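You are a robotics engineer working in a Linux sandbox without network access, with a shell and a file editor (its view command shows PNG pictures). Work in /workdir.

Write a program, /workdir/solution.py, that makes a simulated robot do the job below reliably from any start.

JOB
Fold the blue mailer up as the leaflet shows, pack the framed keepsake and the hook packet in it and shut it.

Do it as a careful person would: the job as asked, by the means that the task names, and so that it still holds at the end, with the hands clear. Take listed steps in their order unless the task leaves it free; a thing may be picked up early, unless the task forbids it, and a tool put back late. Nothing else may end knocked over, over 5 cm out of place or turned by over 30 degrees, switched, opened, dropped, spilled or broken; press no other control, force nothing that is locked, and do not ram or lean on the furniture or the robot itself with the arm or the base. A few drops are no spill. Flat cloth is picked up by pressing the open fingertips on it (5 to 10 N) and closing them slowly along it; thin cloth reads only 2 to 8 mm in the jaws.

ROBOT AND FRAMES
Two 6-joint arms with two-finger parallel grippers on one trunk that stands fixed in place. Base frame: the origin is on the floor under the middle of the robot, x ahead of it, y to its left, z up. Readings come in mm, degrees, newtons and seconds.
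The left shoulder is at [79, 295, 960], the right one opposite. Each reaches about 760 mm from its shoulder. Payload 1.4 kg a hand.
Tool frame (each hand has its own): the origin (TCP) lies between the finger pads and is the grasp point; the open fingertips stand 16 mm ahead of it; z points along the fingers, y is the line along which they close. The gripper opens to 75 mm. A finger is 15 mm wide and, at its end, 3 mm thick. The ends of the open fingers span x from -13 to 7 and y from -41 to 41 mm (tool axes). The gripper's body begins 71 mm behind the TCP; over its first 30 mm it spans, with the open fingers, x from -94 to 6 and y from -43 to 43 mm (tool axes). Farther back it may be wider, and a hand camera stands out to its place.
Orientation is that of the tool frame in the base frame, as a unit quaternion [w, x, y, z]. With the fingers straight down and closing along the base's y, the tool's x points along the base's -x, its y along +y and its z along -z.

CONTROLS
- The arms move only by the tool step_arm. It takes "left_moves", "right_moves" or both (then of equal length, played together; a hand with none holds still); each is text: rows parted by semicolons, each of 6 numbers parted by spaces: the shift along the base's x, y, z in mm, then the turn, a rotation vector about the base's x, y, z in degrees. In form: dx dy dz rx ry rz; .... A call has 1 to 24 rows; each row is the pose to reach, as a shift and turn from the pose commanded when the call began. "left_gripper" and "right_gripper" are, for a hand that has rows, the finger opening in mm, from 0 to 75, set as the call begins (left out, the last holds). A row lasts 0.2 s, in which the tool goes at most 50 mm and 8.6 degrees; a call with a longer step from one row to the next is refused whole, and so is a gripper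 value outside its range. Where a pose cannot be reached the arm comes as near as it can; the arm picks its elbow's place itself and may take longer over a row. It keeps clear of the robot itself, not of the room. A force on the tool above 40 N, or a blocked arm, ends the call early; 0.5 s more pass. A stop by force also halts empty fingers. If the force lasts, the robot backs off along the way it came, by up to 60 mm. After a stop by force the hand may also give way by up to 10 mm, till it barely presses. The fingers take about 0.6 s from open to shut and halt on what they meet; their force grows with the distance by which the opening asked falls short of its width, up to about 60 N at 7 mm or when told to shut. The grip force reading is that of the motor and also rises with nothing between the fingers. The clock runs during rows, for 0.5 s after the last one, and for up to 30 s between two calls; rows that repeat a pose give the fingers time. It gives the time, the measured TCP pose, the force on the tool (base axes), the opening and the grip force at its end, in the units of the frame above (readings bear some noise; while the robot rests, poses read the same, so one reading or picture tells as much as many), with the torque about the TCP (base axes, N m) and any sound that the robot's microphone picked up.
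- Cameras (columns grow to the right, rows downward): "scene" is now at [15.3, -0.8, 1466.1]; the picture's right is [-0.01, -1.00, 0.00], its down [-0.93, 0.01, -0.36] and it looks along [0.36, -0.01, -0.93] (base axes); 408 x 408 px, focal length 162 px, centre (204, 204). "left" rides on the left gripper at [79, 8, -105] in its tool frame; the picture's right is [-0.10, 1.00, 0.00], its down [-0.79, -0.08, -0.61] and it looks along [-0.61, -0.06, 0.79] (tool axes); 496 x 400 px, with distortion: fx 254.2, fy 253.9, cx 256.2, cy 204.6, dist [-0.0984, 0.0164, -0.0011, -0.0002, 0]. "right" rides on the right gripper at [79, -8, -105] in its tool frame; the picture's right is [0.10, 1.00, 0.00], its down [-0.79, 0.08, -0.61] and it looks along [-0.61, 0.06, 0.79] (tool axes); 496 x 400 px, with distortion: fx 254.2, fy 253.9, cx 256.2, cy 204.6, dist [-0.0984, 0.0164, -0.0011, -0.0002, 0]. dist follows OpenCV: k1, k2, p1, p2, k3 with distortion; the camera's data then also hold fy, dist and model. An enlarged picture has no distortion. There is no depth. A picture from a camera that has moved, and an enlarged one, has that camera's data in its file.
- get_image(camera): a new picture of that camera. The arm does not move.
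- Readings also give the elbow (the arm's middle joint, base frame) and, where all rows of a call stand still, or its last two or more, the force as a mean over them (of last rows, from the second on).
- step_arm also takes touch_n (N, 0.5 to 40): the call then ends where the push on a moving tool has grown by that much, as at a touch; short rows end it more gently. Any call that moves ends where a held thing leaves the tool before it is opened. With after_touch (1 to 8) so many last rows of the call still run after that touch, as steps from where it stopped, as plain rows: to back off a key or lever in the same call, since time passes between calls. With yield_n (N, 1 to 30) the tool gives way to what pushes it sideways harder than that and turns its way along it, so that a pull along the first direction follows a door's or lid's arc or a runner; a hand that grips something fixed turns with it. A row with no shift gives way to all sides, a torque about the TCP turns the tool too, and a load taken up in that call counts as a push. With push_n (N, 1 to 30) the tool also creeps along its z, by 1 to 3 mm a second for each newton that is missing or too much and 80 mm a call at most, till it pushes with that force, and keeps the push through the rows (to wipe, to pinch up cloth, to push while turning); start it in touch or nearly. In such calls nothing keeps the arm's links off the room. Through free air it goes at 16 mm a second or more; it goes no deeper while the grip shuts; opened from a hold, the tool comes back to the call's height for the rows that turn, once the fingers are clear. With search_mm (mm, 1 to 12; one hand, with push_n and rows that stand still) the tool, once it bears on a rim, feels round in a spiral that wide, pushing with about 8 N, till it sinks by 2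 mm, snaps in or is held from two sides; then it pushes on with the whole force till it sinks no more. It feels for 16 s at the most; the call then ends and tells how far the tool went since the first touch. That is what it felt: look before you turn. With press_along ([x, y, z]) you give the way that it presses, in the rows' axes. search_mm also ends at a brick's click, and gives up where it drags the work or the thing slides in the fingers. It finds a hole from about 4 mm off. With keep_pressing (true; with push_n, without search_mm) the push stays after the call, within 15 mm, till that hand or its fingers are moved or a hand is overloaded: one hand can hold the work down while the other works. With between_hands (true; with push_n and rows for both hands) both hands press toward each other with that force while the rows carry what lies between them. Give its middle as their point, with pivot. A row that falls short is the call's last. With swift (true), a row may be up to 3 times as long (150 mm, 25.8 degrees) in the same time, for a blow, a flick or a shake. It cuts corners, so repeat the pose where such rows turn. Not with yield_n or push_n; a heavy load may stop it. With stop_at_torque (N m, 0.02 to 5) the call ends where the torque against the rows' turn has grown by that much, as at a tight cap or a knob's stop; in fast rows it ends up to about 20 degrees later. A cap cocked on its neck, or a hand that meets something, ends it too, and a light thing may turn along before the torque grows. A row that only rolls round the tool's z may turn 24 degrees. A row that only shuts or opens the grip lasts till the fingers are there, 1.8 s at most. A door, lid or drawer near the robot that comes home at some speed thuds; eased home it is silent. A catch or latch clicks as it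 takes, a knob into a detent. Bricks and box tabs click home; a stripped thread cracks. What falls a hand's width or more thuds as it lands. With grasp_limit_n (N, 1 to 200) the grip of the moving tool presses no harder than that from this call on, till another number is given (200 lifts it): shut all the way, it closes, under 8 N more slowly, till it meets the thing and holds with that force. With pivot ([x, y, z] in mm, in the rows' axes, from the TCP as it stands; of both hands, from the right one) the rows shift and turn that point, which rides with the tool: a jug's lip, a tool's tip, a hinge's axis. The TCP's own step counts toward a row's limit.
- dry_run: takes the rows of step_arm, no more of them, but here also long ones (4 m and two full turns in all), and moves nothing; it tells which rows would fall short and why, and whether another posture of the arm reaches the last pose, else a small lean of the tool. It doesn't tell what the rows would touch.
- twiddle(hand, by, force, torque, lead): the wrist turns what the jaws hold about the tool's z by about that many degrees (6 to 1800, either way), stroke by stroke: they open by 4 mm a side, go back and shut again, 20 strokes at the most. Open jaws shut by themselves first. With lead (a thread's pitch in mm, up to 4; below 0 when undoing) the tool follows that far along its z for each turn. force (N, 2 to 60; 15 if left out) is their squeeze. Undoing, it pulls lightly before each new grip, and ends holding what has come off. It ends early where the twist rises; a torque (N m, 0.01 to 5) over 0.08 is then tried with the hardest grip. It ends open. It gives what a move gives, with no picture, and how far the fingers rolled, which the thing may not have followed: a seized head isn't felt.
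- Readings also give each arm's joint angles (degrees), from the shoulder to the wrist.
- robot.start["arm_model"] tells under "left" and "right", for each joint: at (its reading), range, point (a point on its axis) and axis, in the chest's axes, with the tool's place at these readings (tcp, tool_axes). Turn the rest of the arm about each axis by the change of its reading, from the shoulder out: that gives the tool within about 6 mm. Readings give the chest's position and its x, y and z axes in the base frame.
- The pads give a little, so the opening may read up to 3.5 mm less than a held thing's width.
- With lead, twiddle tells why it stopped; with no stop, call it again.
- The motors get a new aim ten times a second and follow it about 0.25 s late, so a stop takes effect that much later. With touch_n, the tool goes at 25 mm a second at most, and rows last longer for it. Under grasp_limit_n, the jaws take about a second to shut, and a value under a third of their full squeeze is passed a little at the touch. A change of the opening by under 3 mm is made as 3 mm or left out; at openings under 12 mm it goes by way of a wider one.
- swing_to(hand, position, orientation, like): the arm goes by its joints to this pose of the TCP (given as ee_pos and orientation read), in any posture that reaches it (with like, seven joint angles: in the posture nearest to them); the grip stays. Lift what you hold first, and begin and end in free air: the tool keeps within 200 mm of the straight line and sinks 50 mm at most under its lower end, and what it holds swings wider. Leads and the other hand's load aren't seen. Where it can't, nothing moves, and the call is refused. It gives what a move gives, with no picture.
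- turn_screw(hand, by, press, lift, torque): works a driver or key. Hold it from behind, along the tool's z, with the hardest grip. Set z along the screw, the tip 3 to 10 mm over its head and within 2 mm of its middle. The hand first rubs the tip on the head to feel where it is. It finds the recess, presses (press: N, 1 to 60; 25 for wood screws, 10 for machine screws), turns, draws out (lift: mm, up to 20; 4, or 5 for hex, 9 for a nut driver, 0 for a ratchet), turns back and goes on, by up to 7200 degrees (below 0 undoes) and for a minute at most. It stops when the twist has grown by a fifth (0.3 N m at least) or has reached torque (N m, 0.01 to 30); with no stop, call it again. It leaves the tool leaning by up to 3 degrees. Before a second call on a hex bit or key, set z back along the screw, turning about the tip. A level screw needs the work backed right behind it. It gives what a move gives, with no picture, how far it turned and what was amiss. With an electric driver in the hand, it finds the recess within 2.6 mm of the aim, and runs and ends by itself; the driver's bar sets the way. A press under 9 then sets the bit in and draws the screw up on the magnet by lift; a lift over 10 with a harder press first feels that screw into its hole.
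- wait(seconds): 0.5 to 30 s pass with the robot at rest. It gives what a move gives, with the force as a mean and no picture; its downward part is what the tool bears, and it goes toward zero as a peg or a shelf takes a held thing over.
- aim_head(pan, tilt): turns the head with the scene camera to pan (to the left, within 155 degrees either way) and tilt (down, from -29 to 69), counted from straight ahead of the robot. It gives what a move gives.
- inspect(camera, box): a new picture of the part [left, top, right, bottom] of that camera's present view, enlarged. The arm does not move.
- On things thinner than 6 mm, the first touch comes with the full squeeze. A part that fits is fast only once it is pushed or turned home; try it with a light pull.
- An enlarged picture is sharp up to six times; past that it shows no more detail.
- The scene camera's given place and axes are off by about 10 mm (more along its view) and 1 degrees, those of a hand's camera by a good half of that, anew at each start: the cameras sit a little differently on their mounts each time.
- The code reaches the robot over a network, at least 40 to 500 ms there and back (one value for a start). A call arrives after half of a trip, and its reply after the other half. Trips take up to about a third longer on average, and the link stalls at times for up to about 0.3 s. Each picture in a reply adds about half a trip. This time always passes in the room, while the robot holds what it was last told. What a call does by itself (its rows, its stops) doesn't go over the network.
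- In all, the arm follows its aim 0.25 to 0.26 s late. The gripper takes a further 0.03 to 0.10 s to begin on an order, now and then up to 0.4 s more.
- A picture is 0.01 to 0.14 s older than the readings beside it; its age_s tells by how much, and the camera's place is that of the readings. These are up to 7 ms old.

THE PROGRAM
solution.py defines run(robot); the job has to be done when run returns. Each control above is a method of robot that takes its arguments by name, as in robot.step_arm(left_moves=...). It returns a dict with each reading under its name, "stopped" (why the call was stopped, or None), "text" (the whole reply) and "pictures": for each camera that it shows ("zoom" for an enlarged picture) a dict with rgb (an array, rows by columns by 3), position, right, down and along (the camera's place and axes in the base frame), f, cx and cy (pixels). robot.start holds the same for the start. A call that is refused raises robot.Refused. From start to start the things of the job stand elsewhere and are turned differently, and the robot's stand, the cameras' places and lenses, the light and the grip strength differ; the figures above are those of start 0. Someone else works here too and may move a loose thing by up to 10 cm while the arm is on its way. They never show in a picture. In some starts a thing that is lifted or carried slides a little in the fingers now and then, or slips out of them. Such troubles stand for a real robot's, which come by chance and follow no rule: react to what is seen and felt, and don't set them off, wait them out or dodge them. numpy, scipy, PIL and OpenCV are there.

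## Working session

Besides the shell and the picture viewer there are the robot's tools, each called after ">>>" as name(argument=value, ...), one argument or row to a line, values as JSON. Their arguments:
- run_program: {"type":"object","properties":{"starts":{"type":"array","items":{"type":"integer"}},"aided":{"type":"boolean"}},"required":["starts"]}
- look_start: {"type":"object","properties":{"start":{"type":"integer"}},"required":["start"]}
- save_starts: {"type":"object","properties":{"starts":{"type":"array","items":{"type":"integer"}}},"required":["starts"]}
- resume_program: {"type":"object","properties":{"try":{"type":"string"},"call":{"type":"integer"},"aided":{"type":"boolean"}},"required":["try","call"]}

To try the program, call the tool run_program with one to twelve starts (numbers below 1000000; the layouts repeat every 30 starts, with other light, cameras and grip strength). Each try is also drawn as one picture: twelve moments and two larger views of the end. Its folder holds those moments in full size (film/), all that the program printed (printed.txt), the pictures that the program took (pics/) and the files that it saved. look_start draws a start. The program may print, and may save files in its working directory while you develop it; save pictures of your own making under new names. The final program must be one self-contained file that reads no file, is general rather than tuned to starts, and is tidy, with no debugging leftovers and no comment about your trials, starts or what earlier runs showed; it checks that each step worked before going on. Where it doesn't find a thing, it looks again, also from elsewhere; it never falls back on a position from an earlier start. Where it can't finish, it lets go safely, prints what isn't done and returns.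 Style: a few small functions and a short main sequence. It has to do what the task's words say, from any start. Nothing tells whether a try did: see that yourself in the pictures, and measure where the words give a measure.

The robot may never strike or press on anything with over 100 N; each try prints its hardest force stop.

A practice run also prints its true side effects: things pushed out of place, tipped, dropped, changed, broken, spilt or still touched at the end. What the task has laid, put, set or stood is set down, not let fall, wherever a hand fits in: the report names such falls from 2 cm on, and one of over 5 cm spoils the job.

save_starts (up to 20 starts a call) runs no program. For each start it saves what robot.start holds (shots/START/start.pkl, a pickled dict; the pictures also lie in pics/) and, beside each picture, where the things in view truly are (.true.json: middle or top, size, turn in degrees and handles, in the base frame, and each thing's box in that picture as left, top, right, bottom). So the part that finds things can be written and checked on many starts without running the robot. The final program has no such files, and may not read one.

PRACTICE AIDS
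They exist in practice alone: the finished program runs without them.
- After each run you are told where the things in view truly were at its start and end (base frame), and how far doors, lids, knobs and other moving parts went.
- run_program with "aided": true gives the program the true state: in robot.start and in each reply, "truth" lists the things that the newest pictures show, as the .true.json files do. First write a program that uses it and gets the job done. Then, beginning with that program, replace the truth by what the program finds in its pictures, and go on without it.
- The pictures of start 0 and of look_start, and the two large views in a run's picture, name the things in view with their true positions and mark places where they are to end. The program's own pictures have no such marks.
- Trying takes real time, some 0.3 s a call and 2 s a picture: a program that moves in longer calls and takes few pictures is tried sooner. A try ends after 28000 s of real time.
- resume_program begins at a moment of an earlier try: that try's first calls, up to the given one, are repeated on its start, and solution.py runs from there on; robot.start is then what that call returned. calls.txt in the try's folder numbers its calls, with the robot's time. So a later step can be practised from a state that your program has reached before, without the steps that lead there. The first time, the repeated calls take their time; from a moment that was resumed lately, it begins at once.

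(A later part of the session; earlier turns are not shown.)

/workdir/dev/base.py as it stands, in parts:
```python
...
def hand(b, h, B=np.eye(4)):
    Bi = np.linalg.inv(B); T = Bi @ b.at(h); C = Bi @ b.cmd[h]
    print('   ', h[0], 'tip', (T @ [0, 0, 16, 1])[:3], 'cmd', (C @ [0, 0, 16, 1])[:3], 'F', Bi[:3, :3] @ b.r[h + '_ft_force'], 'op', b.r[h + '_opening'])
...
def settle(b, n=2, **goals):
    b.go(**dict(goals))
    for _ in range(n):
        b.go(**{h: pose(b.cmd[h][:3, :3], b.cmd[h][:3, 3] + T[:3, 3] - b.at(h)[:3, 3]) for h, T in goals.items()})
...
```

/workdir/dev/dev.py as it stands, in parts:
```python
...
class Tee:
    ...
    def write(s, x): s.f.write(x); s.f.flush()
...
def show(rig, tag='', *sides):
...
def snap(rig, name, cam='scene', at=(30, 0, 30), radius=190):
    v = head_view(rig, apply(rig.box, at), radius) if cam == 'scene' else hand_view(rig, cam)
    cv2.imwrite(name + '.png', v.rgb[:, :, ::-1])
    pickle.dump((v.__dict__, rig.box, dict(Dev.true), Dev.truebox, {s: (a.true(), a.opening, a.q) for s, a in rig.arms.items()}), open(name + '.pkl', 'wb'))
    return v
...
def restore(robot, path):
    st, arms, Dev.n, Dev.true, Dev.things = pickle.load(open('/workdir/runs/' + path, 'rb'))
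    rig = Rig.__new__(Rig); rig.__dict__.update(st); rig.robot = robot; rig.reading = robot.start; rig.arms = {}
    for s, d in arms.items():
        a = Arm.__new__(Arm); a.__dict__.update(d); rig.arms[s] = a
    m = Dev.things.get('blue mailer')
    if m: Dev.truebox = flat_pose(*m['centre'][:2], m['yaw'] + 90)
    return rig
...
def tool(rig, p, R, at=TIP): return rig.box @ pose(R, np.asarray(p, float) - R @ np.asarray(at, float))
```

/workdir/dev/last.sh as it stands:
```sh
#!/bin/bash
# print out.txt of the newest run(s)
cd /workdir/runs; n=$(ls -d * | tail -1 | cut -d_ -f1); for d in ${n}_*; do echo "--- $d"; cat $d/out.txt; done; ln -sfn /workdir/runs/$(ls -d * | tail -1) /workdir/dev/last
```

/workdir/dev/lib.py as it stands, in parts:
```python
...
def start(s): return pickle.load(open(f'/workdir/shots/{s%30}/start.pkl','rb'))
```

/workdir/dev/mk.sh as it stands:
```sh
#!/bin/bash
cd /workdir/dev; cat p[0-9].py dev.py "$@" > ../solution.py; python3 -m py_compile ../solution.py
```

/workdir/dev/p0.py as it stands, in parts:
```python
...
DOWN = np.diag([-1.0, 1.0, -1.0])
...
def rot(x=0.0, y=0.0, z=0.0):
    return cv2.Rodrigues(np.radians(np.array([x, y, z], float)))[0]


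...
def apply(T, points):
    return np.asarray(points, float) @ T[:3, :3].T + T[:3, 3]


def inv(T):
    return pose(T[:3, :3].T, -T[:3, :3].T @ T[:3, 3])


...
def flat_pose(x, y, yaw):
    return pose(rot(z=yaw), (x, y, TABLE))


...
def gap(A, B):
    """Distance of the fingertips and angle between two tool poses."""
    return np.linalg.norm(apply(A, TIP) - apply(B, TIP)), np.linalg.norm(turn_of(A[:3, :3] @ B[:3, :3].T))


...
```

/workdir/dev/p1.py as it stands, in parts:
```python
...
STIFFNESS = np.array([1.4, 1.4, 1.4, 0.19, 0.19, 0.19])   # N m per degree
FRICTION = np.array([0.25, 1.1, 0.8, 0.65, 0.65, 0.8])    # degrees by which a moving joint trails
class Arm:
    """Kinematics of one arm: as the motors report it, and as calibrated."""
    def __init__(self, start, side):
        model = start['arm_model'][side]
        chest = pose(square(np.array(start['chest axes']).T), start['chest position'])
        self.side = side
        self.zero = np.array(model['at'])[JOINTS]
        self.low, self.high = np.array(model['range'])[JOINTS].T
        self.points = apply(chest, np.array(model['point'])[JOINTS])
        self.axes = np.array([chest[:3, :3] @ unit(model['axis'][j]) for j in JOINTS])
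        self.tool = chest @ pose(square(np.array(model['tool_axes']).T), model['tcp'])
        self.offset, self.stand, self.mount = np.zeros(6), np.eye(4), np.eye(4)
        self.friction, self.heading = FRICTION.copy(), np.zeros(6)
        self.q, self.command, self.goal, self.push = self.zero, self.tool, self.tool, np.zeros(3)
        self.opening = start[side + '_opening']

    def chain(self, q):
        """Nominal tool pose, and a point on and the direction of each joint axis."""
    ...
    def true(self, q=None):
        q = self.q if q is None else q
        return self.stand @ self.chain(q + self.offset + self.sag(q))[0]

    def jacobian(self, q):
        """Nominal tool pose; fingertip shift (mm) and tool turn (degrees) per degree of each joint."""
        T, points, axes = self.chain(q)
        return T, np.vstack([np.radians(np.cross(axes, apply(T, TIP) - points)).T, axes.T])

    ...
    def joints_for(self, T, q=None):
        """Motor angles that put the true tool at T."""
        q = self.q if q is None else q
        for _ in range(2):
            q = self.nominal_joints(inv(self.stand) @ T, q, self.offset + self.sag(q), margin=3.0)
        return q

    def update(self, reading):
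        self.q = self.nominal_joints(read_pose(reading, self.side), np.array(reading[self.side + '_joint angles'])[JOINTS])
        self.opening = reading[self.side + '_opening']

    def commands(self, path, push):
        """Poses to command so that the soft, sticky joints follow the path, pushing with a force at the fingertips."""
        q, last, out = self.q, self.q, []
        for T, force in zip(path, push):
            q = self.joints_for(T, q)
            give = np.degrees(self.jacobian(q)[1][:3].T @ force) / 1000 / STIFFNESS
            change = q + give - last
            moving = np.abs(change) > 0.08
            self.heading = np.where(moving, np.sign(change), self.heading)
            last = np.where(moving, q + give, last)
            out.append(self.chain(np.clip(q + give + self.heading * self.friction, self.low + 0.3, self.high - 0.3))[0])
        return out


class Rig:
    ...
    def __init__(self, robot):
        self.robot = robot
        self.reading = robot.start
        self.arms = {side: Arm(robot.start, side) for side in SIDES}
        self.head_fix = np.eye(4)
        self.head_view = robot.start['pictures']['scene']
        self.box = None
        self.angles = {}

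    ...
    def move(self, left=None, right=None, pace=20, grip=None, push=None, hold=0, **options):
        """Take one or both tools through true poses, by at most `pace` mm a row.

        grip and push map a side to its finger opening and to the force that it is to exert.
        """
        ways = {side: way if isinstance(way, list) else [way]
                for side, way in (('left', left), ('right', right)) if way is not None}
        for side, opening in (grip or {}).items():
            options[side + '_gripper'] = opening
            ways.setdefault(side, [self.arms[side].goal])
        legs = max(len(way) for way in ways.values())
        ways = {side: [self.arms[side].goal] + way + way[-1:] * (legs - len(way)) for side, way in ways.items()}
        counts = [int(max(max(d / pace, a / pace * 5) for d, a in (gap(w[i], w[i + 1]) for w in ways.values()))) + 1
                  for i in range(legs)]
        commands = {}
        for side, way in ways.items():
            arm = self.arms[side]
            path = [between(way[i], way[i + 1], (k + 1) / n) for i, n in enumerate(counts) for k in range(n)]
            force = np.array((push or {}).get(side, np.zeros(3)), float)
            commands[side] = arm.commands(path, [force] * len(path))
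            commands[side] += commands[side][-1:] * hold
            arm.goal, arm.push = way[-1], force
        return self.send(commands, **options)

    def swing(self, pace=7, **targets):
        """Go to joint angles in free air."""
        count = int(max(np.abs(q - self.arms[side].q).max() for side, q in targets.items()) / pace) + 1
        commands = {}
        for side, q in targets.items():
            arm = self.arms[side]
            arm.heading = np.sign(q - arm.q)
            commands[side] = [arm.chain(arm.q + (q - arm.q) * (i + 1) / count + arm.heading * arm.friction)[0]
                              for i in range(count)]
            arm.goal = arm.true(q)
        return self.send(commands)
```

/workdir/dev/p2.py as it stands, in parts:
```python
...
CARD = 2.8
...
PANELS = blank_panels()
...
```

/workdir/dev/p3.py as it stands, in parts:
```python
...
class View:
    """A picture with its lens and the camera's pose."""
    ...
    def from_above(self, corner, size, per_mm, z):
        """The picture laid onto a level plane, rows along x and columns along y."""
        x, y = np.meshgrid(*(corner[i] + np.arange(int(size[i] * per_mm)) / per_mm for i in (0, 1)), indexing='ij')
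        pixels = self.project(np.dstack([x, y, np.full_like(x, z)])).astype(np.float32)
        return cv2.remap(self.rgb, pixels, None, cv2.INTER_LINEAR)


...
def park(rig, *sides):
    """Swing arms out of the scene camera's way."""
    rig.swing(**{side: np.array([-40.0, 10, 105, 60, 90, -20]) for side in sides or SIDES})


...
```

View /workdir/runs/015_start6/s1.png

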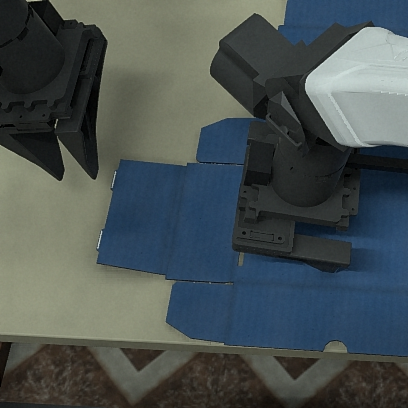

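```bash
cd /workdir/dev; python3 -c "
import cv2
a=cv2.imread('/workdir/runs/004_start9/leaf.png');print(a.shape)
cv2.imwrite('/tmp/m.png',cv2.resize(a,None,fx=2.4,fy=2.4,interpolation=cv2.INTER_CUBIC))"; cat mont.py; cat lib.py; python3 - <<'E'
import json
d=json.load(open('/workdir/shots/6/pics/000_scene.true.json'))
for t in (d if isinstance(d,list) else d.get('things',d)): print(t)
E
```

```text
(408, 408, 3)
import sys,cv2,numpy as np,glob,os
def mont(files,cols=3,out='/tmp/m.png',w=None,gamma=1.0):
    ims=[]
    for f in files:
        im=cv2.imread(f)
        if gamma!=1: im=(255*(im/255.)**gamma).astype(np.uint8)
        if w: im=cv2.resize(im,(w,int(im.shape[0]*w/im.shape[1])),interpolation=cv2.INTER_CUBIC if w>im.shape[1] else cv2.INTER_AREA)
        cv2.putText(im,os.path.basename(f)[:-4],(4,14),0,.5,(0,255,255),1); ims.append(im)
    H=max(i.shape[0] for i in ims);W=max(i.shape[1] for i in ims)
    ims=[cv2.copyMakeBorder(i,0,H-i.shape[0],0,W-i.shape[1],0) for i in ims]
    while len(ims)%cols: ims.append(np.zeros((H,W,3),np.uint8))
    cv2.imwrite(out,np.vstack([np.hstack(ims[i:i+cols]) for i in range(0,len(ims),cols)]))
if __name__=='__main__':
    import argparse
    a=argparse.ArgumentParser();a.add_argument('f',nargs='+');a.add_argument('-c',type=int,default=3);a.add_argument('-o',default='/tmp/m.png');a.add_argument('-w',type=int);a.add_argument('-g',type=float,default=1)
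    a=a.parse_args();mont(a.f,a.c,a.o,a.w,a.g)
import glob
exec(''.join(open(f).read() for f in sorted(glob.glob('/workdir/dev/p[0-9].py')))+open('/workdir/dev/dev.py').read())
def start(s): return pickle.load(open(f'/workdir/shots/{s%30}/start.pkl','rb'))
{'name': 'blue mailer', 'centre': [372.0, 51.0, 741.0], 'size': [206.0, 123.0, 3.0], 'yaw': -91.0, 'tilt': 0, 'foot_top_z': [740.0, 743.0], 'box': [148, 197, 201, 233]}
{'name': 'framed keepsake', 'centre': [372.0, -333.0, 754.0], 'size': [58.0, 88.0, 17.0], 'yaw': 138.0, 'tilt': 0, 'foot_top_z': [746.0, 763.0], 'box': [250, 184, 275, 205]}
{'name': 'blue mailer inside', 'top': [376.0, 51.0, 743.0], 'size': [162.0, 96.0], 'yaw': -91.0}
{'name': 'hook packet', 'centre': [447.0, -260.0, 754.0], 'size': [70.0, 44.0, 17.0], 'yaw': 129.0, 'tilt': 0, 'foot_top_z': [746.0, 763.0], 'box': [232, 175, 250, 192]}
{'name': 'goods board', 'centre': [404.0, -302.0, 743.0], 'size': [140.0, 200.0, 6.0], 'yaw': 134.0, 'tilt': 0, 'foot_top_z': [740.0, 746.0], 'box': [225, 170, 281, 215]}
{'name': 'blue mailer right inner wall', 'centre': [369.0, -150.0, 741.0], 'handles': [[369.0, -173.0, 741.0]], 'moves': 'turns', 'axis': [-1.0, 0.01, 0.0], 'pivot': [370.0, -120.0, 741.0], 'now': 0.0, 'shut_open': [90.0, 0.0], 'box': [211, 193, 231, 219]}
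{'name': 'blue mailer front wall', 'centre': [280.0, 52.0, 741.0], 'moves': 'turns', 'axis': [0.01, 1.0, 0.0], 'pivot': [310.0, 51.0, 741.0], 'now': 0.0, 'shut_open': [90.0, 0.0], 'box': [151, 223, 203, 248]}
{'name': 'blue mailer right wall top', 'centre': [370.0, -117.0, 741.0], 'moves': 'turns', 'axis': [-1.0, 0.01, 0.0], 'pivot': [370.0, -114.0, 741.0], 'now': 0.0, 'shut_open': [90.0, 0.0], 'box': [210, 194, 217, 219]}
{'name': 'blue mailer left front ear', 'centre': [283.0, 179.0, 741.0], 'handles': [[287.0, 201.0, 741.0]], 'moves': 'turns', 'axis': [1.0, -0.01, 0.0], 'pivot': [280.0, 152.0, 741.0], 'now': -0.0, 'shut_open': [90.0, 0.0], 'box': [136, 234, 152, 249]}
{'name': 'blue mailer right outer wall', 'centre': [370.0, -83.0, 741.0], 'moves': 'turns', 'axis': [-1.0, 0.01, 0.0], 'pivot': [371.0, -53.0, 741.0], 'now': 0.0, 'shut_open': [90.0, 0.0], 'box': [196, 194, 216, 223]}
{'name': 'blue mailer right front ear', 'centre': [280.0, -75.0, 741.0], 'handles': [[283.0, -98.0, 741.0]], 'moves': 'turns', 'axis': [-1.0, 0.01, 0.0], 'pivot': [278.0, -48.0, 741.0], 'now': -0.0, 'shut_open': [90.0, 0.0], 'box': [201, 221, 217, 237]}
{'name': 'blue mailer left outer wall', 'centre': [373.0, 185.0, 741.0], 'moves': 'turns', 'axis': [1.0, -0.01, 0.0], 'pivot': [373.0, 154.0, 741.0], 'now': 0.0, 'shut_open': [90.0, 0.0], 'box': [133, 206, 150, 237]}
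{'name': 'blue mailer right back ear', 'centre': [461.0, -78.0, 741.0], 'handles': [[457.0, -100.0, 741.0]], 'moves': 'turns', 'axis': [-1.0, 0.01, 0.0], 'pivot': [463.0, -50.0, 741.0], 'now': 0.0, 'shut_open': [90.0, 0.0], 'box': [192, 185, 207, 196]}
{'name': 'blue mailer left wall top', 'centre': [374.0, 219.0, 741.0], 'moves': 'turns', 'axis': [1.0, -0.01, 0.0], 'pivot': [374.0, 215.0, 741.0], 'now': 0.0, 'shut_open': [90.0, 0.0], 'box': [131, 209, 134, 236]}
{'name': 'blue mailer back wall', 'centre': [464.0, 50.0, 741.0], 'moves': 'turns', 'axis': [-0.01, -1.0, 0.0], 'pivot': [433.0, 50.0, 741.0], 'now': -0.0, 'shut_open': [90.0, 0.0], 'box': [148, 185, 195, 206]}
{'name': 'blue mailer left inner wall', 'centre': [374.0, 252.0, 741.0], 'handles': [[375.0, 274.0, 741.0]], 'moves': 'turns', 'axis': [1.0, -0.01, 0.0], 'pivot': [374.0, 222.0, 741.0], 'now': 0.0, 'shut_open': [90.0, 0.0], 'box': [116, 210, 133, 238]}
```

View /tmp/m.png

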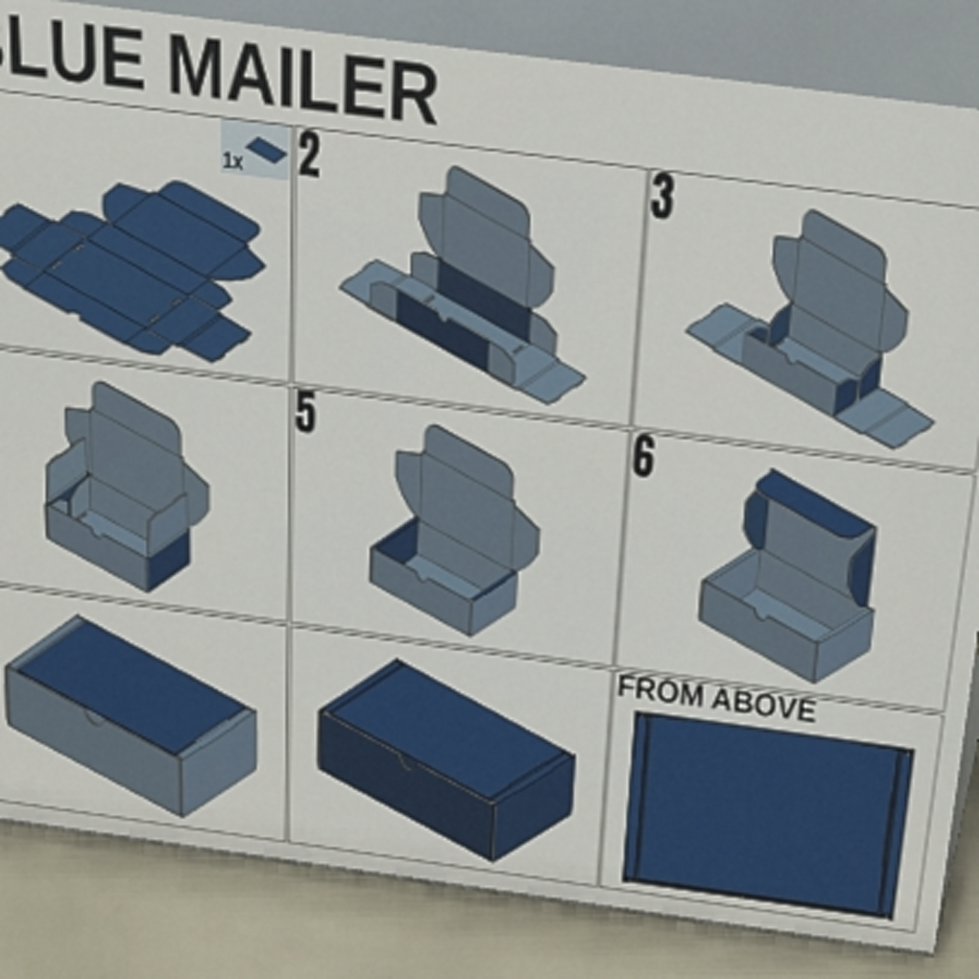

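```bash
cd /workdir/runs/004_start9; python3 ../../dev/mont.py g0_0.png g0_75.png g1_0.png g1_75.png g2_0.png g2_75.png -c 3 -w 408 -g 0.6; cd /workdir/dev; cat e6.py e7.py; python3 - <<'E'
exec(open('/workdir/dev/lib.py').read())
a=Arm(start(6),'left'); T,p,ax=a.chain(a.zero)
print(apply(inv(T),p)); print((ax@T[:3,:3]).round(2)); print(a.low,a.high,a.zero); print(p)
E
```

```text
def main(robot):
    rig=restore(robot,'013_start6/ck_edge.pkl')
    RR=rot(y=-12)@rot(z=90)@DOWN
    rig.move(left=rig.arms['left'].goal,push={'left':(-4,0,-24)}); show(rig,'hold','left')
    P=lambda u,z:tool(rig,(u,-40,z),RR,(-1,15,16))
    rig.move(right=P(-121,0),push={'right':(5,0,-3)},pace=5); show(rig,'edge','right')
    rig.move(right=P(-117,0),push={'right':(11,0,-3)},pace=5); show(rig,'edge','right')
    for a in (5,10,20,30,45,60):
        f=11 if a<25 else 5
        rig.move(right=P(-57.5-60*cosd(a),60*sind(a)+2),push={'right':(f*cosd(a),0,-f*sind(a)+2)},pace=5); show(rig,a,'right')
    if Dev.true['front']<20: return
    rig.move(right=P(-140,50)); show(rig,'rel'); rig.call('wait',seconds=2); show(rig,'2s')
    P=lambda u,z:tool(rig,(u,-40,z),RR)
    rig.move(right=P(-135,50),grip={'right':0})
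    for a in (90,110,130,150,170):
        rig.move(right=[P(-130,10),P(-100,15)])
        rig.move(right=[P(-57.5-45*cosd(c)-4*sind(c),45*sind(c)-4*cosd(c)) for c in range(50,a+1,20)],pace=10)
        show(rig,a,'right'); snap(rig,f's{a}')
        rig.move(right=[P(-61.5-45*cosd(a)-25,80),P(-140,80)]); show(rig,'rel'); rig.call('wait',seconds=2); show(rig,'2s')
    rig.call('wait',seconds=20); show(rig,'20s'); snap(rig,'send')
def main(robot):
    rig=restore(robot,'009_start6/ck_cal.pkl')
    a=rig.arms['right']
    for name,R in (('down',DOWN),('z90',rot(z=90)@DOWN),('z90t',rot(y=-20)@rot(z=90)@DOWN),('z150',rot(z=150)@DOWN)):
        for y in (0,-120):
            for z in (756,820):
                ok=None
                for x in range(290,130,-15):
                    T=pose(R,(x,y,z)); M=pose(R,(330,y,z))
                    rows='; '.join(' '.join('%.2f'%c for c in np.r_[P[:3,3]-a.command[:3,3],turn_of(P[:3,:3]@a.command[:3,:3].T)]) for P in (pose(DOWN,(330,-300,900)),M,T))
                    r=robot.dry_run(right_moves=rows)
                    if 'short' in r['text'] and 'row 3' in r['text']: break
                    ok=x
                print(name,y,z,ok,r['text'][:150] if name=='down' and y==0 else '')
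    rig.resync('right'); print(rig.reading['text'][-300:])
[[ 209.   233.6   87.9]
 [ 194.2  220.2   47. ]
 [ 138.6  170.8 -206.4]
 [ -44.4    0.4 -240.4]
 [ -72.9  -26.9 -166.4]
 [ -44.     0.  -131.1]]
[[ 0.  -0.   1. ]
 [-0.7  0.7  0. ]
 [-0.7  0.7  0. ]
 [-0.7  0.7  0. ]
 [-0.7 -0.7 -0. ]
 [ 0.   0.  -1. ]]
[-148.  -88.    2.  -88.    2. -118.] [173. 118. 175.  88. 178. 118.] [43.6 16.4 79.6 84.  90.4 43. ]
[[  59.9  300.1  919. ]
 [  74.4  286.3  959.9]
 [ 128.3  235.  1213.2]
 [ 309.4   62.7 1247.2]
 [ 338.    35.5 1173.2]
 [ 309.5   62.9 1137.9]]
```

View /tmp/m.png

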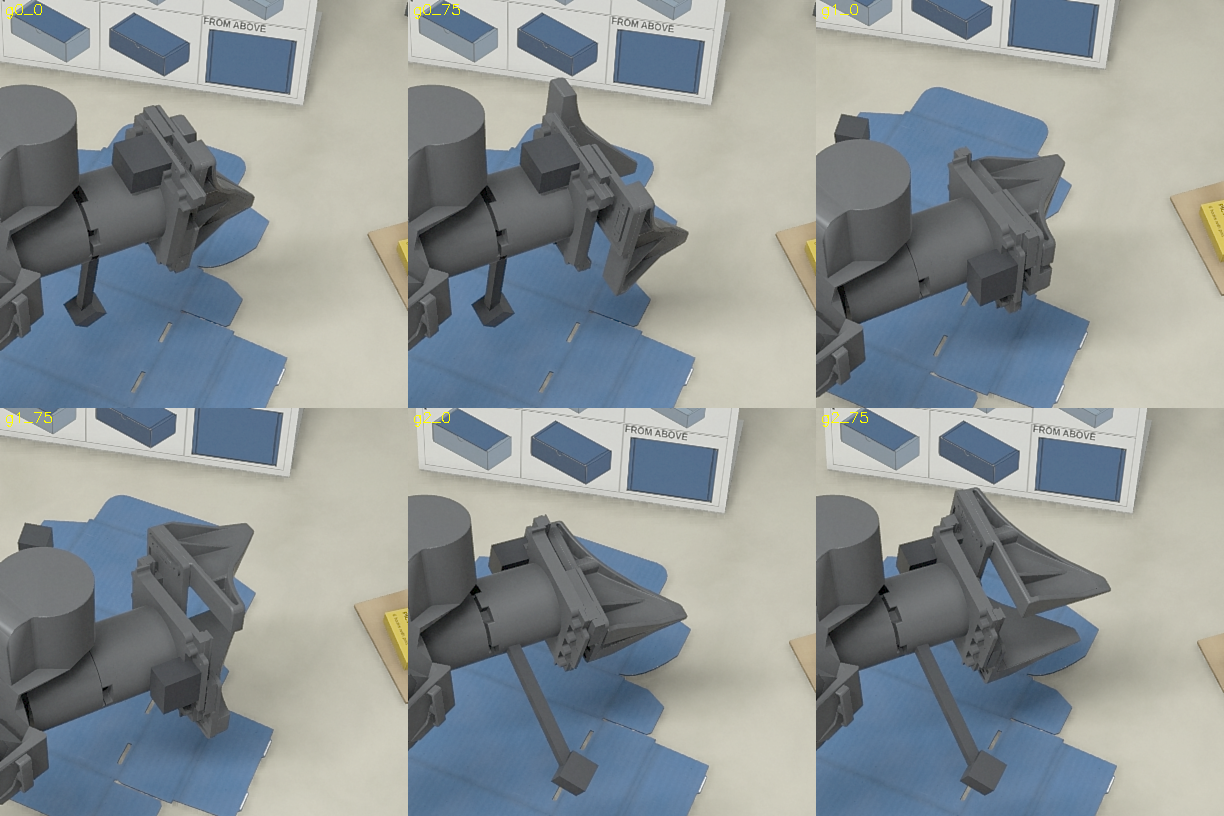

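```bash
cd /workdir/dev; cat > plan.py <<'E'
exec(open('/workdir/dev/lib.py').read())
import json
def truth(s):
    d=json.load(open(f'/workdir/shots/{s%30}/pics/000_scene.true.json')); return {t['name']:t for t in d}
if __name__=='__main__':
  ims=[]
  for s in range(30):
    st=start(s); v=View(st['pictures']['scene']); tr=truth(s)
    im=v.from_above((100,-650),(850,1350),0.19,740)[::-1,::-1,::-1].copy()
    im=(255*(im/255.)**0.75).astype(np.uint8)
    px=lambda p:(int(im.shape[1]-1-(p[1]+650)*.19),int(im.shape[0]-1-(p[0]-100)*.19))
    m=tr['blue mailer']; B=flat_pose(*m['centre'][:2],m['yaw']+90)
    for n,p in PANELS.items(): cv2.polylines(im,[np.array([px(apply(B,(*q,0))) for q in p[3]])],True,(255,255,0),1)
    b=tr.get('goods board')
    if b:
        G=flat_pose(*b['centre'][:2],b['yaw']); cv2.polylines(im,[np.array([px(apply(G,(a*70,c*100,0))) for a,c in((1,1),(1,-1),(-1,-1),(-1,1))])],True,(0,0,255),1)
    cv2.circle(im,px((380,0)),2,(0,255,255),-1)
    cv2.putText(im,str(s),(3,14),0,.5,(0,255,255),1); ims.append(im)
    print(s,m['centre'][:2],m['yaw']+90,b and (b['centre'][:2],b['yaw']),[n for n in tr if not n.startswith(('blue','goods','hook','framed'))])
  cv2.imwrite('/tmp/m.png',np.vstack([np.hstack(ims[i:i+5]) for i in range(0,30,5)]))
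E
python3 plan.py
```

```text
Traceback (most recent call last):
  File "/workdir/dev/plan.py", line 8, in <module>
    st=start(s); v=View(st['pictures']['scene']); tr=truth(s)
                                                     ~~~~~^^^
  File "/workdir/dev/plan.py", line 4, in truth
    d=json.load(open(f'/workdir/shots/{s%30}/pics/000_scene.true.json')); return {t['name']:t for t in d}
                                                                                  ~^^^^^^^^
TypeError: string indices must be integers, not 'str'
```

View /tmp/m.png

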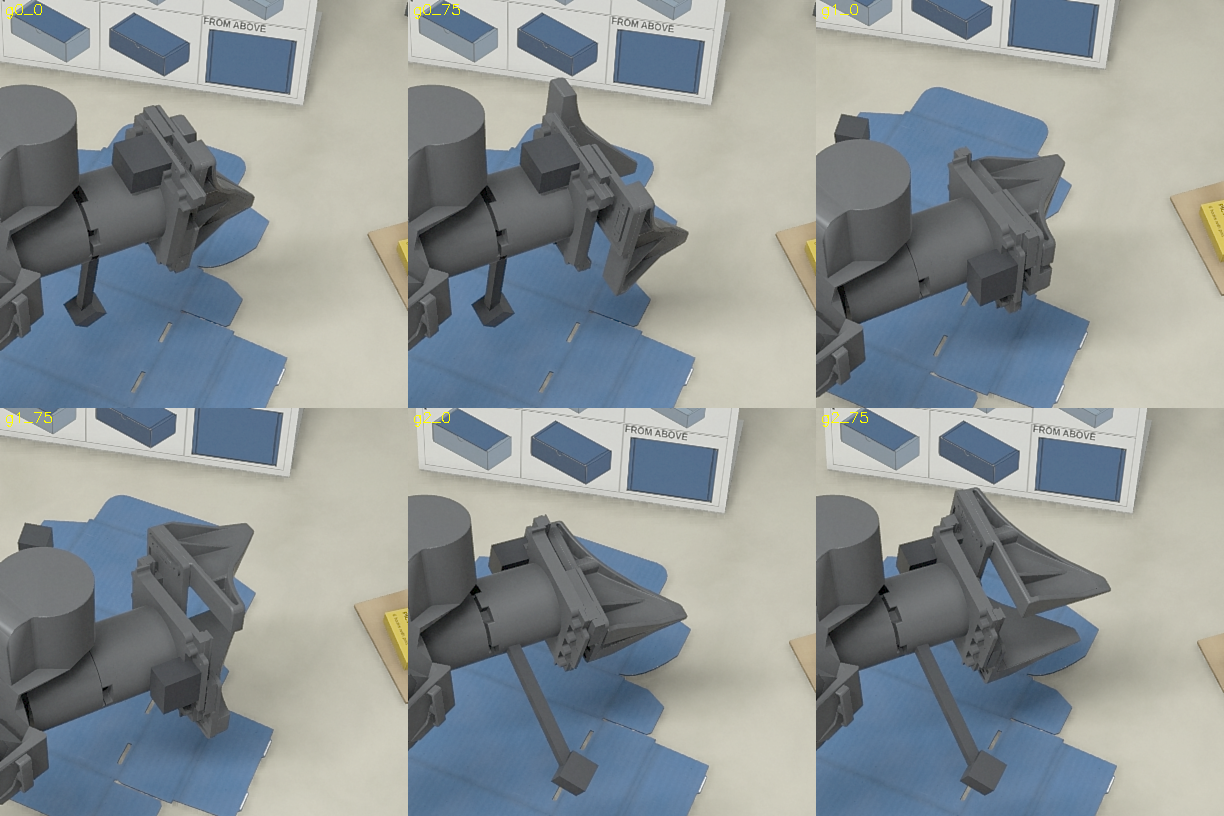

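```bash
cd /workdir/dev; sed -i "s/return {t\['name'\]:t for t in d}/return {t['name']:t for t in d['things']}/" plan.py; python3 plan.py
```

```text
0 [340.0, 251.0] 5.0 None []
1 [388.0, 97.0] 34.0 None []
2 [449.0, 174.0] 4.0 None []
3 [344.0, 115.0] 27.0 None []
4 [381.0, 49.0] 7.0 None []
5 [458.0, 234.0] -3.0 None []
6 [372.0, 51.0] -1.0 ([404.0, -302.0], 134.0) []
7 [384.0, 87.0] -7.0 None []
8 [484.0, 198.0] 9.0 None []
9 [445.0, 162.0] -24.0 ([529.0, -290.0], -162.0) []
10 [389.0, 60.0] -3.0 ([540.0, -197.0], -86.0) []
11 [321.0, 7.0] -10.0 None []
12 [490.0, 263.0] -11.0 ([540.0, -176.0], -134.0) []
13 [402.0, 137.0] 19.0 None []
14 [459.0, 122.0] -37.0 ([485.0, -276.0], 14.0) []
15 [454.0, 266.0] -17.0 None []
16 [424.0, 219.0] 5.0 None []
17 [428.0, 74.0] -30.0 ([499.0, -283.0], 19.0) []
18 [458.0, 157.0] 22.0 None []
19 [424.0, 221.0] -12.0 None []
20 [367.0, 147.0] 3.0 None []
21 [328.0, 28.0] -18.0 None []
22 [414.0, 246.0] -20.0 None []
23 [456.0, 99.0] 0.0 ([546.0, -326.0], -39.0) []
24 [342.0, 151.0] 0.0 ([323.0, -215.0], 116.0) []
25 [447.0, 157.0] 7.0 None []
26 [461.0, 68.0] 34.0 ([543.0, -271.0], -107.0) []
27 [363.0, 114.0] -3.0 None []
28 [421.0, 211.0] 23.0 None []
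29 [438.0, 134.0] 26.0 ([480.0, -296.0], -37.0) []
```

View /tmp/m.png

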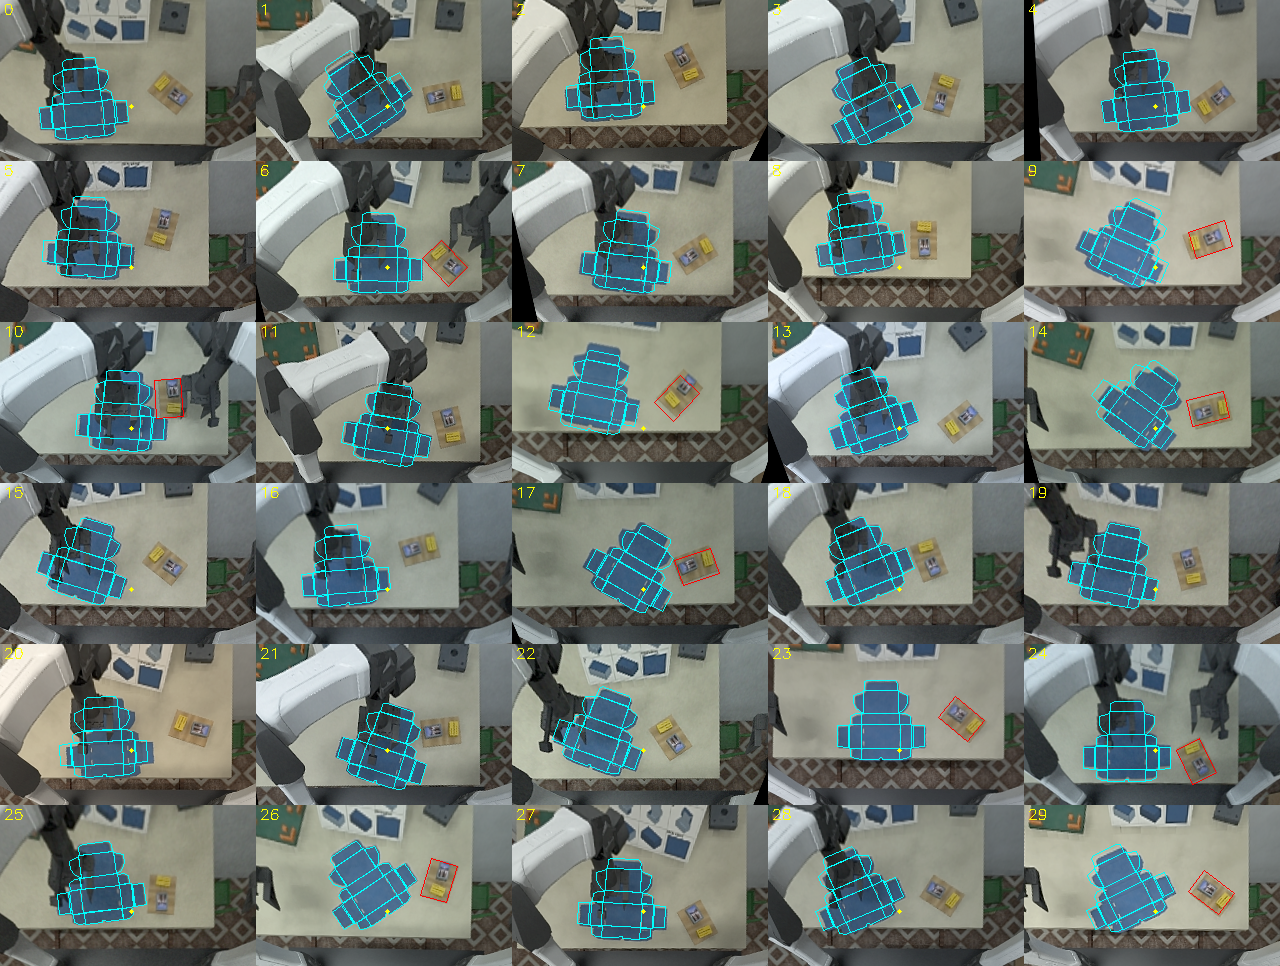

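```bash
cd /workdir/runs; cat 013_start6/out.txt 014_start6/out.txt; cat 014_start6/printed.txt | head -20; tail -5 014_start6/calls.txt | cut -c1-300
```

```text
#67 drag | d(31 -4 -5)  | l [53.6 50.1  2.2] e[ 8.6  0.1 -0.8] F[-9  3  8] o75
#70 hold | d(4 -5 -1)  | l [34.2 71.7  1. ] e[-0.8  1.7 -2. ] F[-1  0 12] o0
#72 down | d(4 -5 -1)  | r [-118.1  -39.6    5. ] e[-0.8  0.4  1.9] F[0 1 6] o30
== checkpoint edge call 73 t 119.2
#74 edge | d(5 -5 -1)  | r [-102.7  -38.3    5.4] e[3.7 1.7 2.2] F[-7 -7  5] o30
#75 5 | d(5 -5 -1)  | r [-101.8  -37.8    7.4] e[ 4.8  2.2 -1. ] F[-5  0 -4] o30
#76 10 | d(5 -5 -1) F=3 | r [-101.3  -38.2    9.5] e[ 4.6  1.8 -4. ] F[-4  0 -4] o30
#77 20 | d(6 -6 0)  | r [-82.2 -37.3  27.5] e[21.   2.7  3.9] F[-1  1 -2] o30
#78 30 | d(6 -6 0)  | r [-79.5 -36.6  33.2] e[19.3  3.4  0. ] F[ 0  0 -3] o30
#79 45 | d(6 -6 0)  | r [-74.9 -38.3  41.2] e[14.4  1.7 -4.4] F[-1  0 -2] o30
#80 60 | d(6 -6 0)  | r [-69.3 -39.   48.1] e[ 7.5  1.  -7. ] F[-4 -5  1] o30
real 41 s
#74 hold | d(4 -5 -1)  | l [28.9 72.6 -2.7] e[-6.1  2.6 -5.7] F[ 5 -1 24] o0
#75 edge | d(4 -5 -1)  | r [-102.6  -38.2    5.3] e[3.7 1.8 2.2] F[-7 -5  6] o30
#76 edge | d(4 -5 -1)  | r [-99.7 -37.9   5.5] e[2.6 2.1 2.4] F[-14  -6   5] o31
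#77 5 | d(7 -6 0)  | r [-96.5 -41.3   7.9] e[ 6.1 -1.3 -2.4] F[-8  1 -4] o31
#78 10 | d(7 -6 0) F=3 | r [-96.3 -41.4  10.4] e[ 5.6 -1.4 -5.1] F[-9 -1 -5] o31
#79 20 | d(10 -6 2) F=7 | r [-91.6 -46.7  15.1] e[  7.7  -6.7 -10.6] F[-8 -1 -5] o31
#80 30 | d(11 -7 2)  | r [-65.5 -39.2  39.3] e[29.3  0.8  4.2] F[ 1 -1 -4] o30
#81 45 | d(11 -7 2)  | r [-69.9 -36.   45.4] e[15.3  4.  -2.2] F[-1  0 -4] o30
#82 60 | d(11 -7 2)  | r [-63.1 -37.3  52.9] e[ 9.7  2.7 -4.2] F[-3 -5  0] o30
real 22 s
78 124.3 s step_arm
79 125.5 s step_arm
80 126.6 s step_arm
81 128.0 s step_arm
82 129.4 s step_arm
```

```bash
cd /workdir/dev; python3 - <<'E'
s=open('p1.py').read()
s=s.replace("""        self.friction, self.heading = FRICTION.copy(), np.zeros(6)
        self.q, self.command, self.goal, self.push = self.zero, self.tool, self.tool, np.zeros(3)
""","""        self.trail, self.heading = {1: FRICTION.copy(), -1: FRICTION.copy()}, np.zeros(6)
        self.q, self.command, self.goal, self.push = self.zero, self.tool, self.tool, np.zeros(6)
""")
s=s.replace('''    def commands(self, path, push):
        """Poses to command so that the soft, sticky joints follow the path, pushing with a force at the fingertips."""''','''    def lead(self):
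        """Degrees by which each joint's command has to run ahead against its friction."""
        return self.heading * np.where(self.heading > 0, self.trail[1], self.trail[-1])

    def learn_friction(self):
        """Correct the lead by what the free arm has missed its goal by."""
        miss = self.heading * (self.joints_for(self.goal) - self.q)
        for way, trail in self.trail.items():
            trail[:] = np.clip(trail + miss * (self.heading == way), -0.5, FRICTION + 1.5)

    def commands(self, path, push):
        """Poses to command so that the soft, sticky joints follow the path, with a force and moment at the fingertips."""''')
s=s.replace("""            give = np.degrees(self.jacobian(q)[1][:3].T @ force) / 1000 / STIFFNESS
""","""            give = self.jacobian(q)[1].T @ np.r_[np.degrees(force[:3]), force[3:]] / 1000 / STIFFNESS
""")
s=s.replace("q + give + self.heading * self.friction","q + give + self.lead()").replace("arm.heading * arm.friction","arm.lead()")
s=s.replace("""            force = np.array((push or {}).get(side, np.zeros(3)), float)
""","""            force = np.r_[(push or {}).get(side, ()), np.zeros(6)][:6]
""")
s=s.replace('''    def swing(self, pace=7''','''    def settle(self, *sides, within=1.0):
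        """Bring free hands right onto their goals."""
        for _ in range(3):
            off = {side: arm.goal for side in sides for arm in [self.arms[side]] if gap(arm.true(), arm.goal)[0] > within}
            if not off:
                return
            for side in off:
                self.arms[side].learn_friction()
            self.move(hold=1, **off)

    def swing(self, pace=7''')
open('p1.py','w').write(s)
s=open('dev.py').read()
s=s.replace("a.__dict__.update(d); rig.arms[s] = a","a.__dict__.update(d); rig.arms[s] = a; a.__dict__.setdefault('trail', {1: FRICTION.copy(), -1: FRICTION.copy()})")
s+='''def hand(yaw=0, roll=0, pitch=0): return rot(z=yaw) @ rot(x=roll) @ rot(y=-pitch) @ DOWN
'''
open('dev.py','w').write(s)
E
cat > e9.py <<'E'
def prise(rig,side,edge,yaw,pitch,s,N,F,tilts,w0=72):
    """edge: point of the flap's edge; finger B is the one at tool y = s*w/2"""
    arm=rig.arms[side]; e=s*rot(z=yaw)[:,1]; B=rig.box[:3,:3]
    A=np.r_[edge,0]-e*(w0-5)+(0,0,CARD)
    P=lambda t,w,z=0:tool(rig,A+(0,0,z),hand(yaw,s*t,pitch),(4,-s*w/2,16))
    rig.move(**{side:[P(-2.5,w0,120),P(-2.5,w0,8)]},grip={side:w0},pace=40); show(rig,'above',side)
    rig.settle(side); show(rig,'settled',side)
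    rig.move(**{side:P(-2.5,w0)},push={side:(0,0,-N)}); show(rig,'press',side)
    rig.move(**{side:P(-2.5,w0-5)},push={side:(0,0,-N)},grip={side:0},grasp_limit_n=F,hold=5); show(rig,'squeeze %.0f'%rig.reading[side+'_finger_force'],side)
    for t in tilts:
        w=arm.opening
        f=np.array([0,0,-N]); m=np.cross(-B@e*w/2,f)
        rig.move(**{side:P(t,w)},push={side:np.r_[f,m]},pace=15); show(rig,'tilt %d ff %.0f'%(t,rig.reading[side+'_finger_force']),side)
        if arm.opening<30: break
    snap(rig,'p_'+side,at=(*edge,20))
    rig.move(**{side:P(t,w,3)},grip={side:75},grasp_limit_n=200); rig.move(**{side:P(t,w,120)}); show(rig,'released',side)
def main(robot):
    rig=restore(robot,'009_start6/ck_cal.pkl')
    prise(rig,'right',(-121.5,-50),90,10,1,25,15,(3,8,15,25,35))
    park(rig,'right')
    prise(rig,'left',(196,143.5),0,30,1,20,10,(3,8,15,25,35),w0=68)
    park(rig,'left'); show(rig,'end'); snap(rig,'end')
E
./mk.sh e9.py
```

```text
(no output)
```

>>> resume_program(
  try="009_start6",
  call=64,
  aided=true,
)

```text
start 6: the program ran to its end; ended at 153 s after 30 calls; force stops 0; side effects: none; picture: runs/016_start6/film.png
truly, at the start (base frame, mm): blue mailer middle [372.0, 51.0, 741.0], turned -91.0 degrees; framed keepsake middle [372.0, -333.0, 754.0], turned 138.0 degrees; blue mailer inside top [376.0, 51.0, 743.0], turned -91.0 degrees; hook packet middle [447.0, -260.0, 754.0], turned 129.0 degrees; goods board middle [404.0, -302.0, 743.0], turned 134.0 degrees; blue mailer right inner wall middle [369.0, -150.0, 741.0], turned to 0.0 degrees (shut 90.0, open 0.0); blue mailer front wall middle [280.0, 52.0, 741.0], turned to 0.0 degrees (shut 90.0, open 0.0); blue mailer right wall top middle [370.0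, -117.0, 741.0], turned to 0.0 degrees (shut 90.0, open 0.0); blue mailer left front ear middle [283.0, 179.0, 741.0], turned to -0.0 degrees (shut 90.0, open 0.0); blue mailer right outer wall middle [370.0, -83.0, 741.0], turned to 0.0 degrees (shut 90.0, open 0.0); blue mailer right front ear middle [280.0, -75.0, 741.0], turned to -0.0 degrees (shut 90.0, open 0.0); blue mailer left outer wall middle [373.0, 185.0, 741.0], turned to 0.0 degrees (shut 90.0, open 0.0); blue mailer right back ear middle [461.0, -78.0, 741.0], turned to 0.0 degrees (shut 90.0, open 0.0); blue mailer left wall top middle [374.0, 219.0, 741.0], turned to 0.0 degrees (shut 90.0, open 0.0); blue mailer back wall middle [464.0, 50.0, 741.0], turned to -0.0 degrees (shut 90.0, open 0.0); blue mailer left inner wall middle [374.0, 252.0, 741.0], turned to 0.0 degrees (shut 90.0, open 0.0)
truly, at the end (base frame, mm): blue mailer middle [377.0, 54.0, 742.0], turned -91.0 degrees; framed keepsake middle [372.0, -333.0, 754.0], turned 138.0 degrees; blue mailer inside top [381.0, 54.0, 743.0], turned -91.0 degrees; hook packet middle [447.0, -260.0, 754.0], turned 129.0 degrees; goods board middle [404.0, -302.0, 743.0], turned 134.0 degrees; blue mailer left inner wall middle [380.0, 255.0, 742.0], turned to 0.0 degrees (shut 90.0, open 0.0); blue mailer left wall top middle [379.0, 222.0, 742.0], turned to 0.0 degrees (shut 90.0, open 0.0); blue mailer left front ear middle [289.0, 182.0, 747.0], turned to 0.0 degrees (shut 90.0, open 0.0); blue mailer left outer wall middle [379.0, 188.0, 742.0], turned to 0.0 degrees (shut 90.0, open 0.0); blue mailer right inner wall middle [374.0, -147.0, 742.0], turned to 0.0 degrees (shut 90.0, open 0.0); blue mailer left back ear middle [469.0, 180.0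, 742.0], turned to 0.2 degrees (shut 90.0, open 0.0); blue mailer right wall top middle [374.0, -114.0, 742.0], turned to 0.0 degrees (shut 90.0, open 0.0)
truly, parts that move: blue mailer right inner wall turns from 90 (shut) to 0 (open) degrees: 0 at the start, 0 to 0 on the way, 0 at the end; blue mailer front wall turns from 90 (shut) to 0 (open) degrees: 0 at the start, 0 to 39.4 on the way, 11.4 at the end; blue mailer right wall top turns from 90 (shut) to 0 (open) degrees: 0 at the start, 0 to 0 on the way, 0 at the end; blue mailer left front ear turns from 90 (shut) to 0 (open) degrees: -0 at the start, -0 to -0 on the way, 0 at the end; blue mailer right outer wall turns from 90 (shut) to 0 (open) degrees: 0 at the start, 0 to 0 on the way, -0 at the end; blue mailer right front ear turns from 90 (shut) to 0 (open) degrees: -0 at the start, -0 to -0 on the way, 0 at the end; blue mailer left outer wall turns from 90 (shut) to 0 (open) degrees: 0 at the start, 0 to 0 on the way, 0 at the end; blue mailer right back ear turns from 90 (shut) to 0 (open) degrees: 0 at the start, 0 to 0 on the way, 0 at the end
```

```bash
cd /workdir/dev; ./last.sh
```

```text
--- 016_start6
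#65 above | d(2 -4 -1)  | r [-100.4  -54.1    6.8] e[-9.9 -9.  -3.3] F[ 0 -1  1] o72
#67 settled | d(2 -4 -1)  | r [-91.  -45.9  10. ] e[-0.5 -0.8 -0.1] F[ 1  3 -3] o72
#68 press | d(2 -4 -1)  | r [-97.7 -54.2   0.8] e[-7.2 -9.1 -1.2] F[-6 -3 29] o72
#69 squeeze 16 | d(2 -4 -1)  | r [-92.7 -54.5  -0.1] e[-4.7 -9.4 -2.3] F[-5  0 29] o60
#70 tilt 3 ff 13 | d(2 -4 -1) F=7 | r [-92.3 -54.4   4.1] e[-7.9 -9.3 -1.2] F[-5  0 28] o59
#71 tilt 8 ff 12 | d(2 -4 -1) F=12 | r [-91.3 -53.9   7.2] e[-7.5 -8.9 -0.5] F[-4  0 27] o59
#72 tilt 15 ff 11 | d(2 -4 -1) F=19 | r [-89.5 -52.9  11.1] e[-6.7 -7.8 -0.2] F[-4 -1 26] o59
#73 tilt 25 ff 9 | d(2 -4 -1) F=30 | r [-86.2 -52.4  16.1] e[-5.3 -7.3  0.1] F[-5 -1 25] o58
#74 tilt 35 ff 9 | d(2 -4 -1) F=39 | r [-83.2 -52.2  20.1] e[-5.2 -7.2 -0.2] F[-4 -2 26] o57
#77 released | d(6 -3 -1) F=11 | r [-76.6 -44.4 142.5] e[1.4 0.7 2.2] F[7 6 0] o75
#79 above | d(6 -3 -1) F=11 | l [188.2 117.5   5.1] e[-12.2   2.9  -6.7] F[1 0 1] o68
#82 settled | d(6 -3 -1) F=11 | l [202.3 113.5  13.3] e[ 1.9 -1.   1.4] F[-5  2  2] o68
#83 press | d(6 -3 -1) F=11 | l [188.4 118.8  -1.4] e[-12.    4.2  -5.2] F[-4  1 24] o68
#84 squeeze 6 | d(7 -1 -1) F=11 | l [187.6 116.9  -1.5] e[-12.7   4.8  -5.4] F[-5  2 24] o64
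#85 tilt 3 ff 7 | d(7 -1 -1) F=11 lw=4 | l [188.  115.5   1.3] e[-12.4   3.1  -5.7] F[-4  2 23] o61
#86 tilt 8 ff 6 | d(7 -1 -1) F=11 lw=10 | l [188.3 114.6   3.9] e[-12.    4.3  -5.6] F[-3  2 23] o61
#87 tilt 15 ff 11 | d(7 -1 -1) F=11 lw=20 | l [188.5 113.3   8.3] e[-11.9   4.1  -4.8] F[-2 -1 22] o58
#88 tilt 25 ff 8 | d(7 -1 -1) F=11 lw=31 | l [189.7 110.9  13.8] e[-10.7   4.9  -3.7] F[-2  1 21] o55
#89 tilt 35 ff 0 | d(6 -1 -1) F=11 lw=13 | l [190.4 100.9   8.7] e[ -9.9  -0.7 -11.9] F[-2  0 19] o22
#92 released | d(7 -1 -1) F=11? lw=13 | l [201.3 104.3 133.7] e[ 1.   2.7 -6.9] F[ 2 -1 -3] o75
#93 end | d(7 -1 -1) F=11? lw=13?
real 60 s
```

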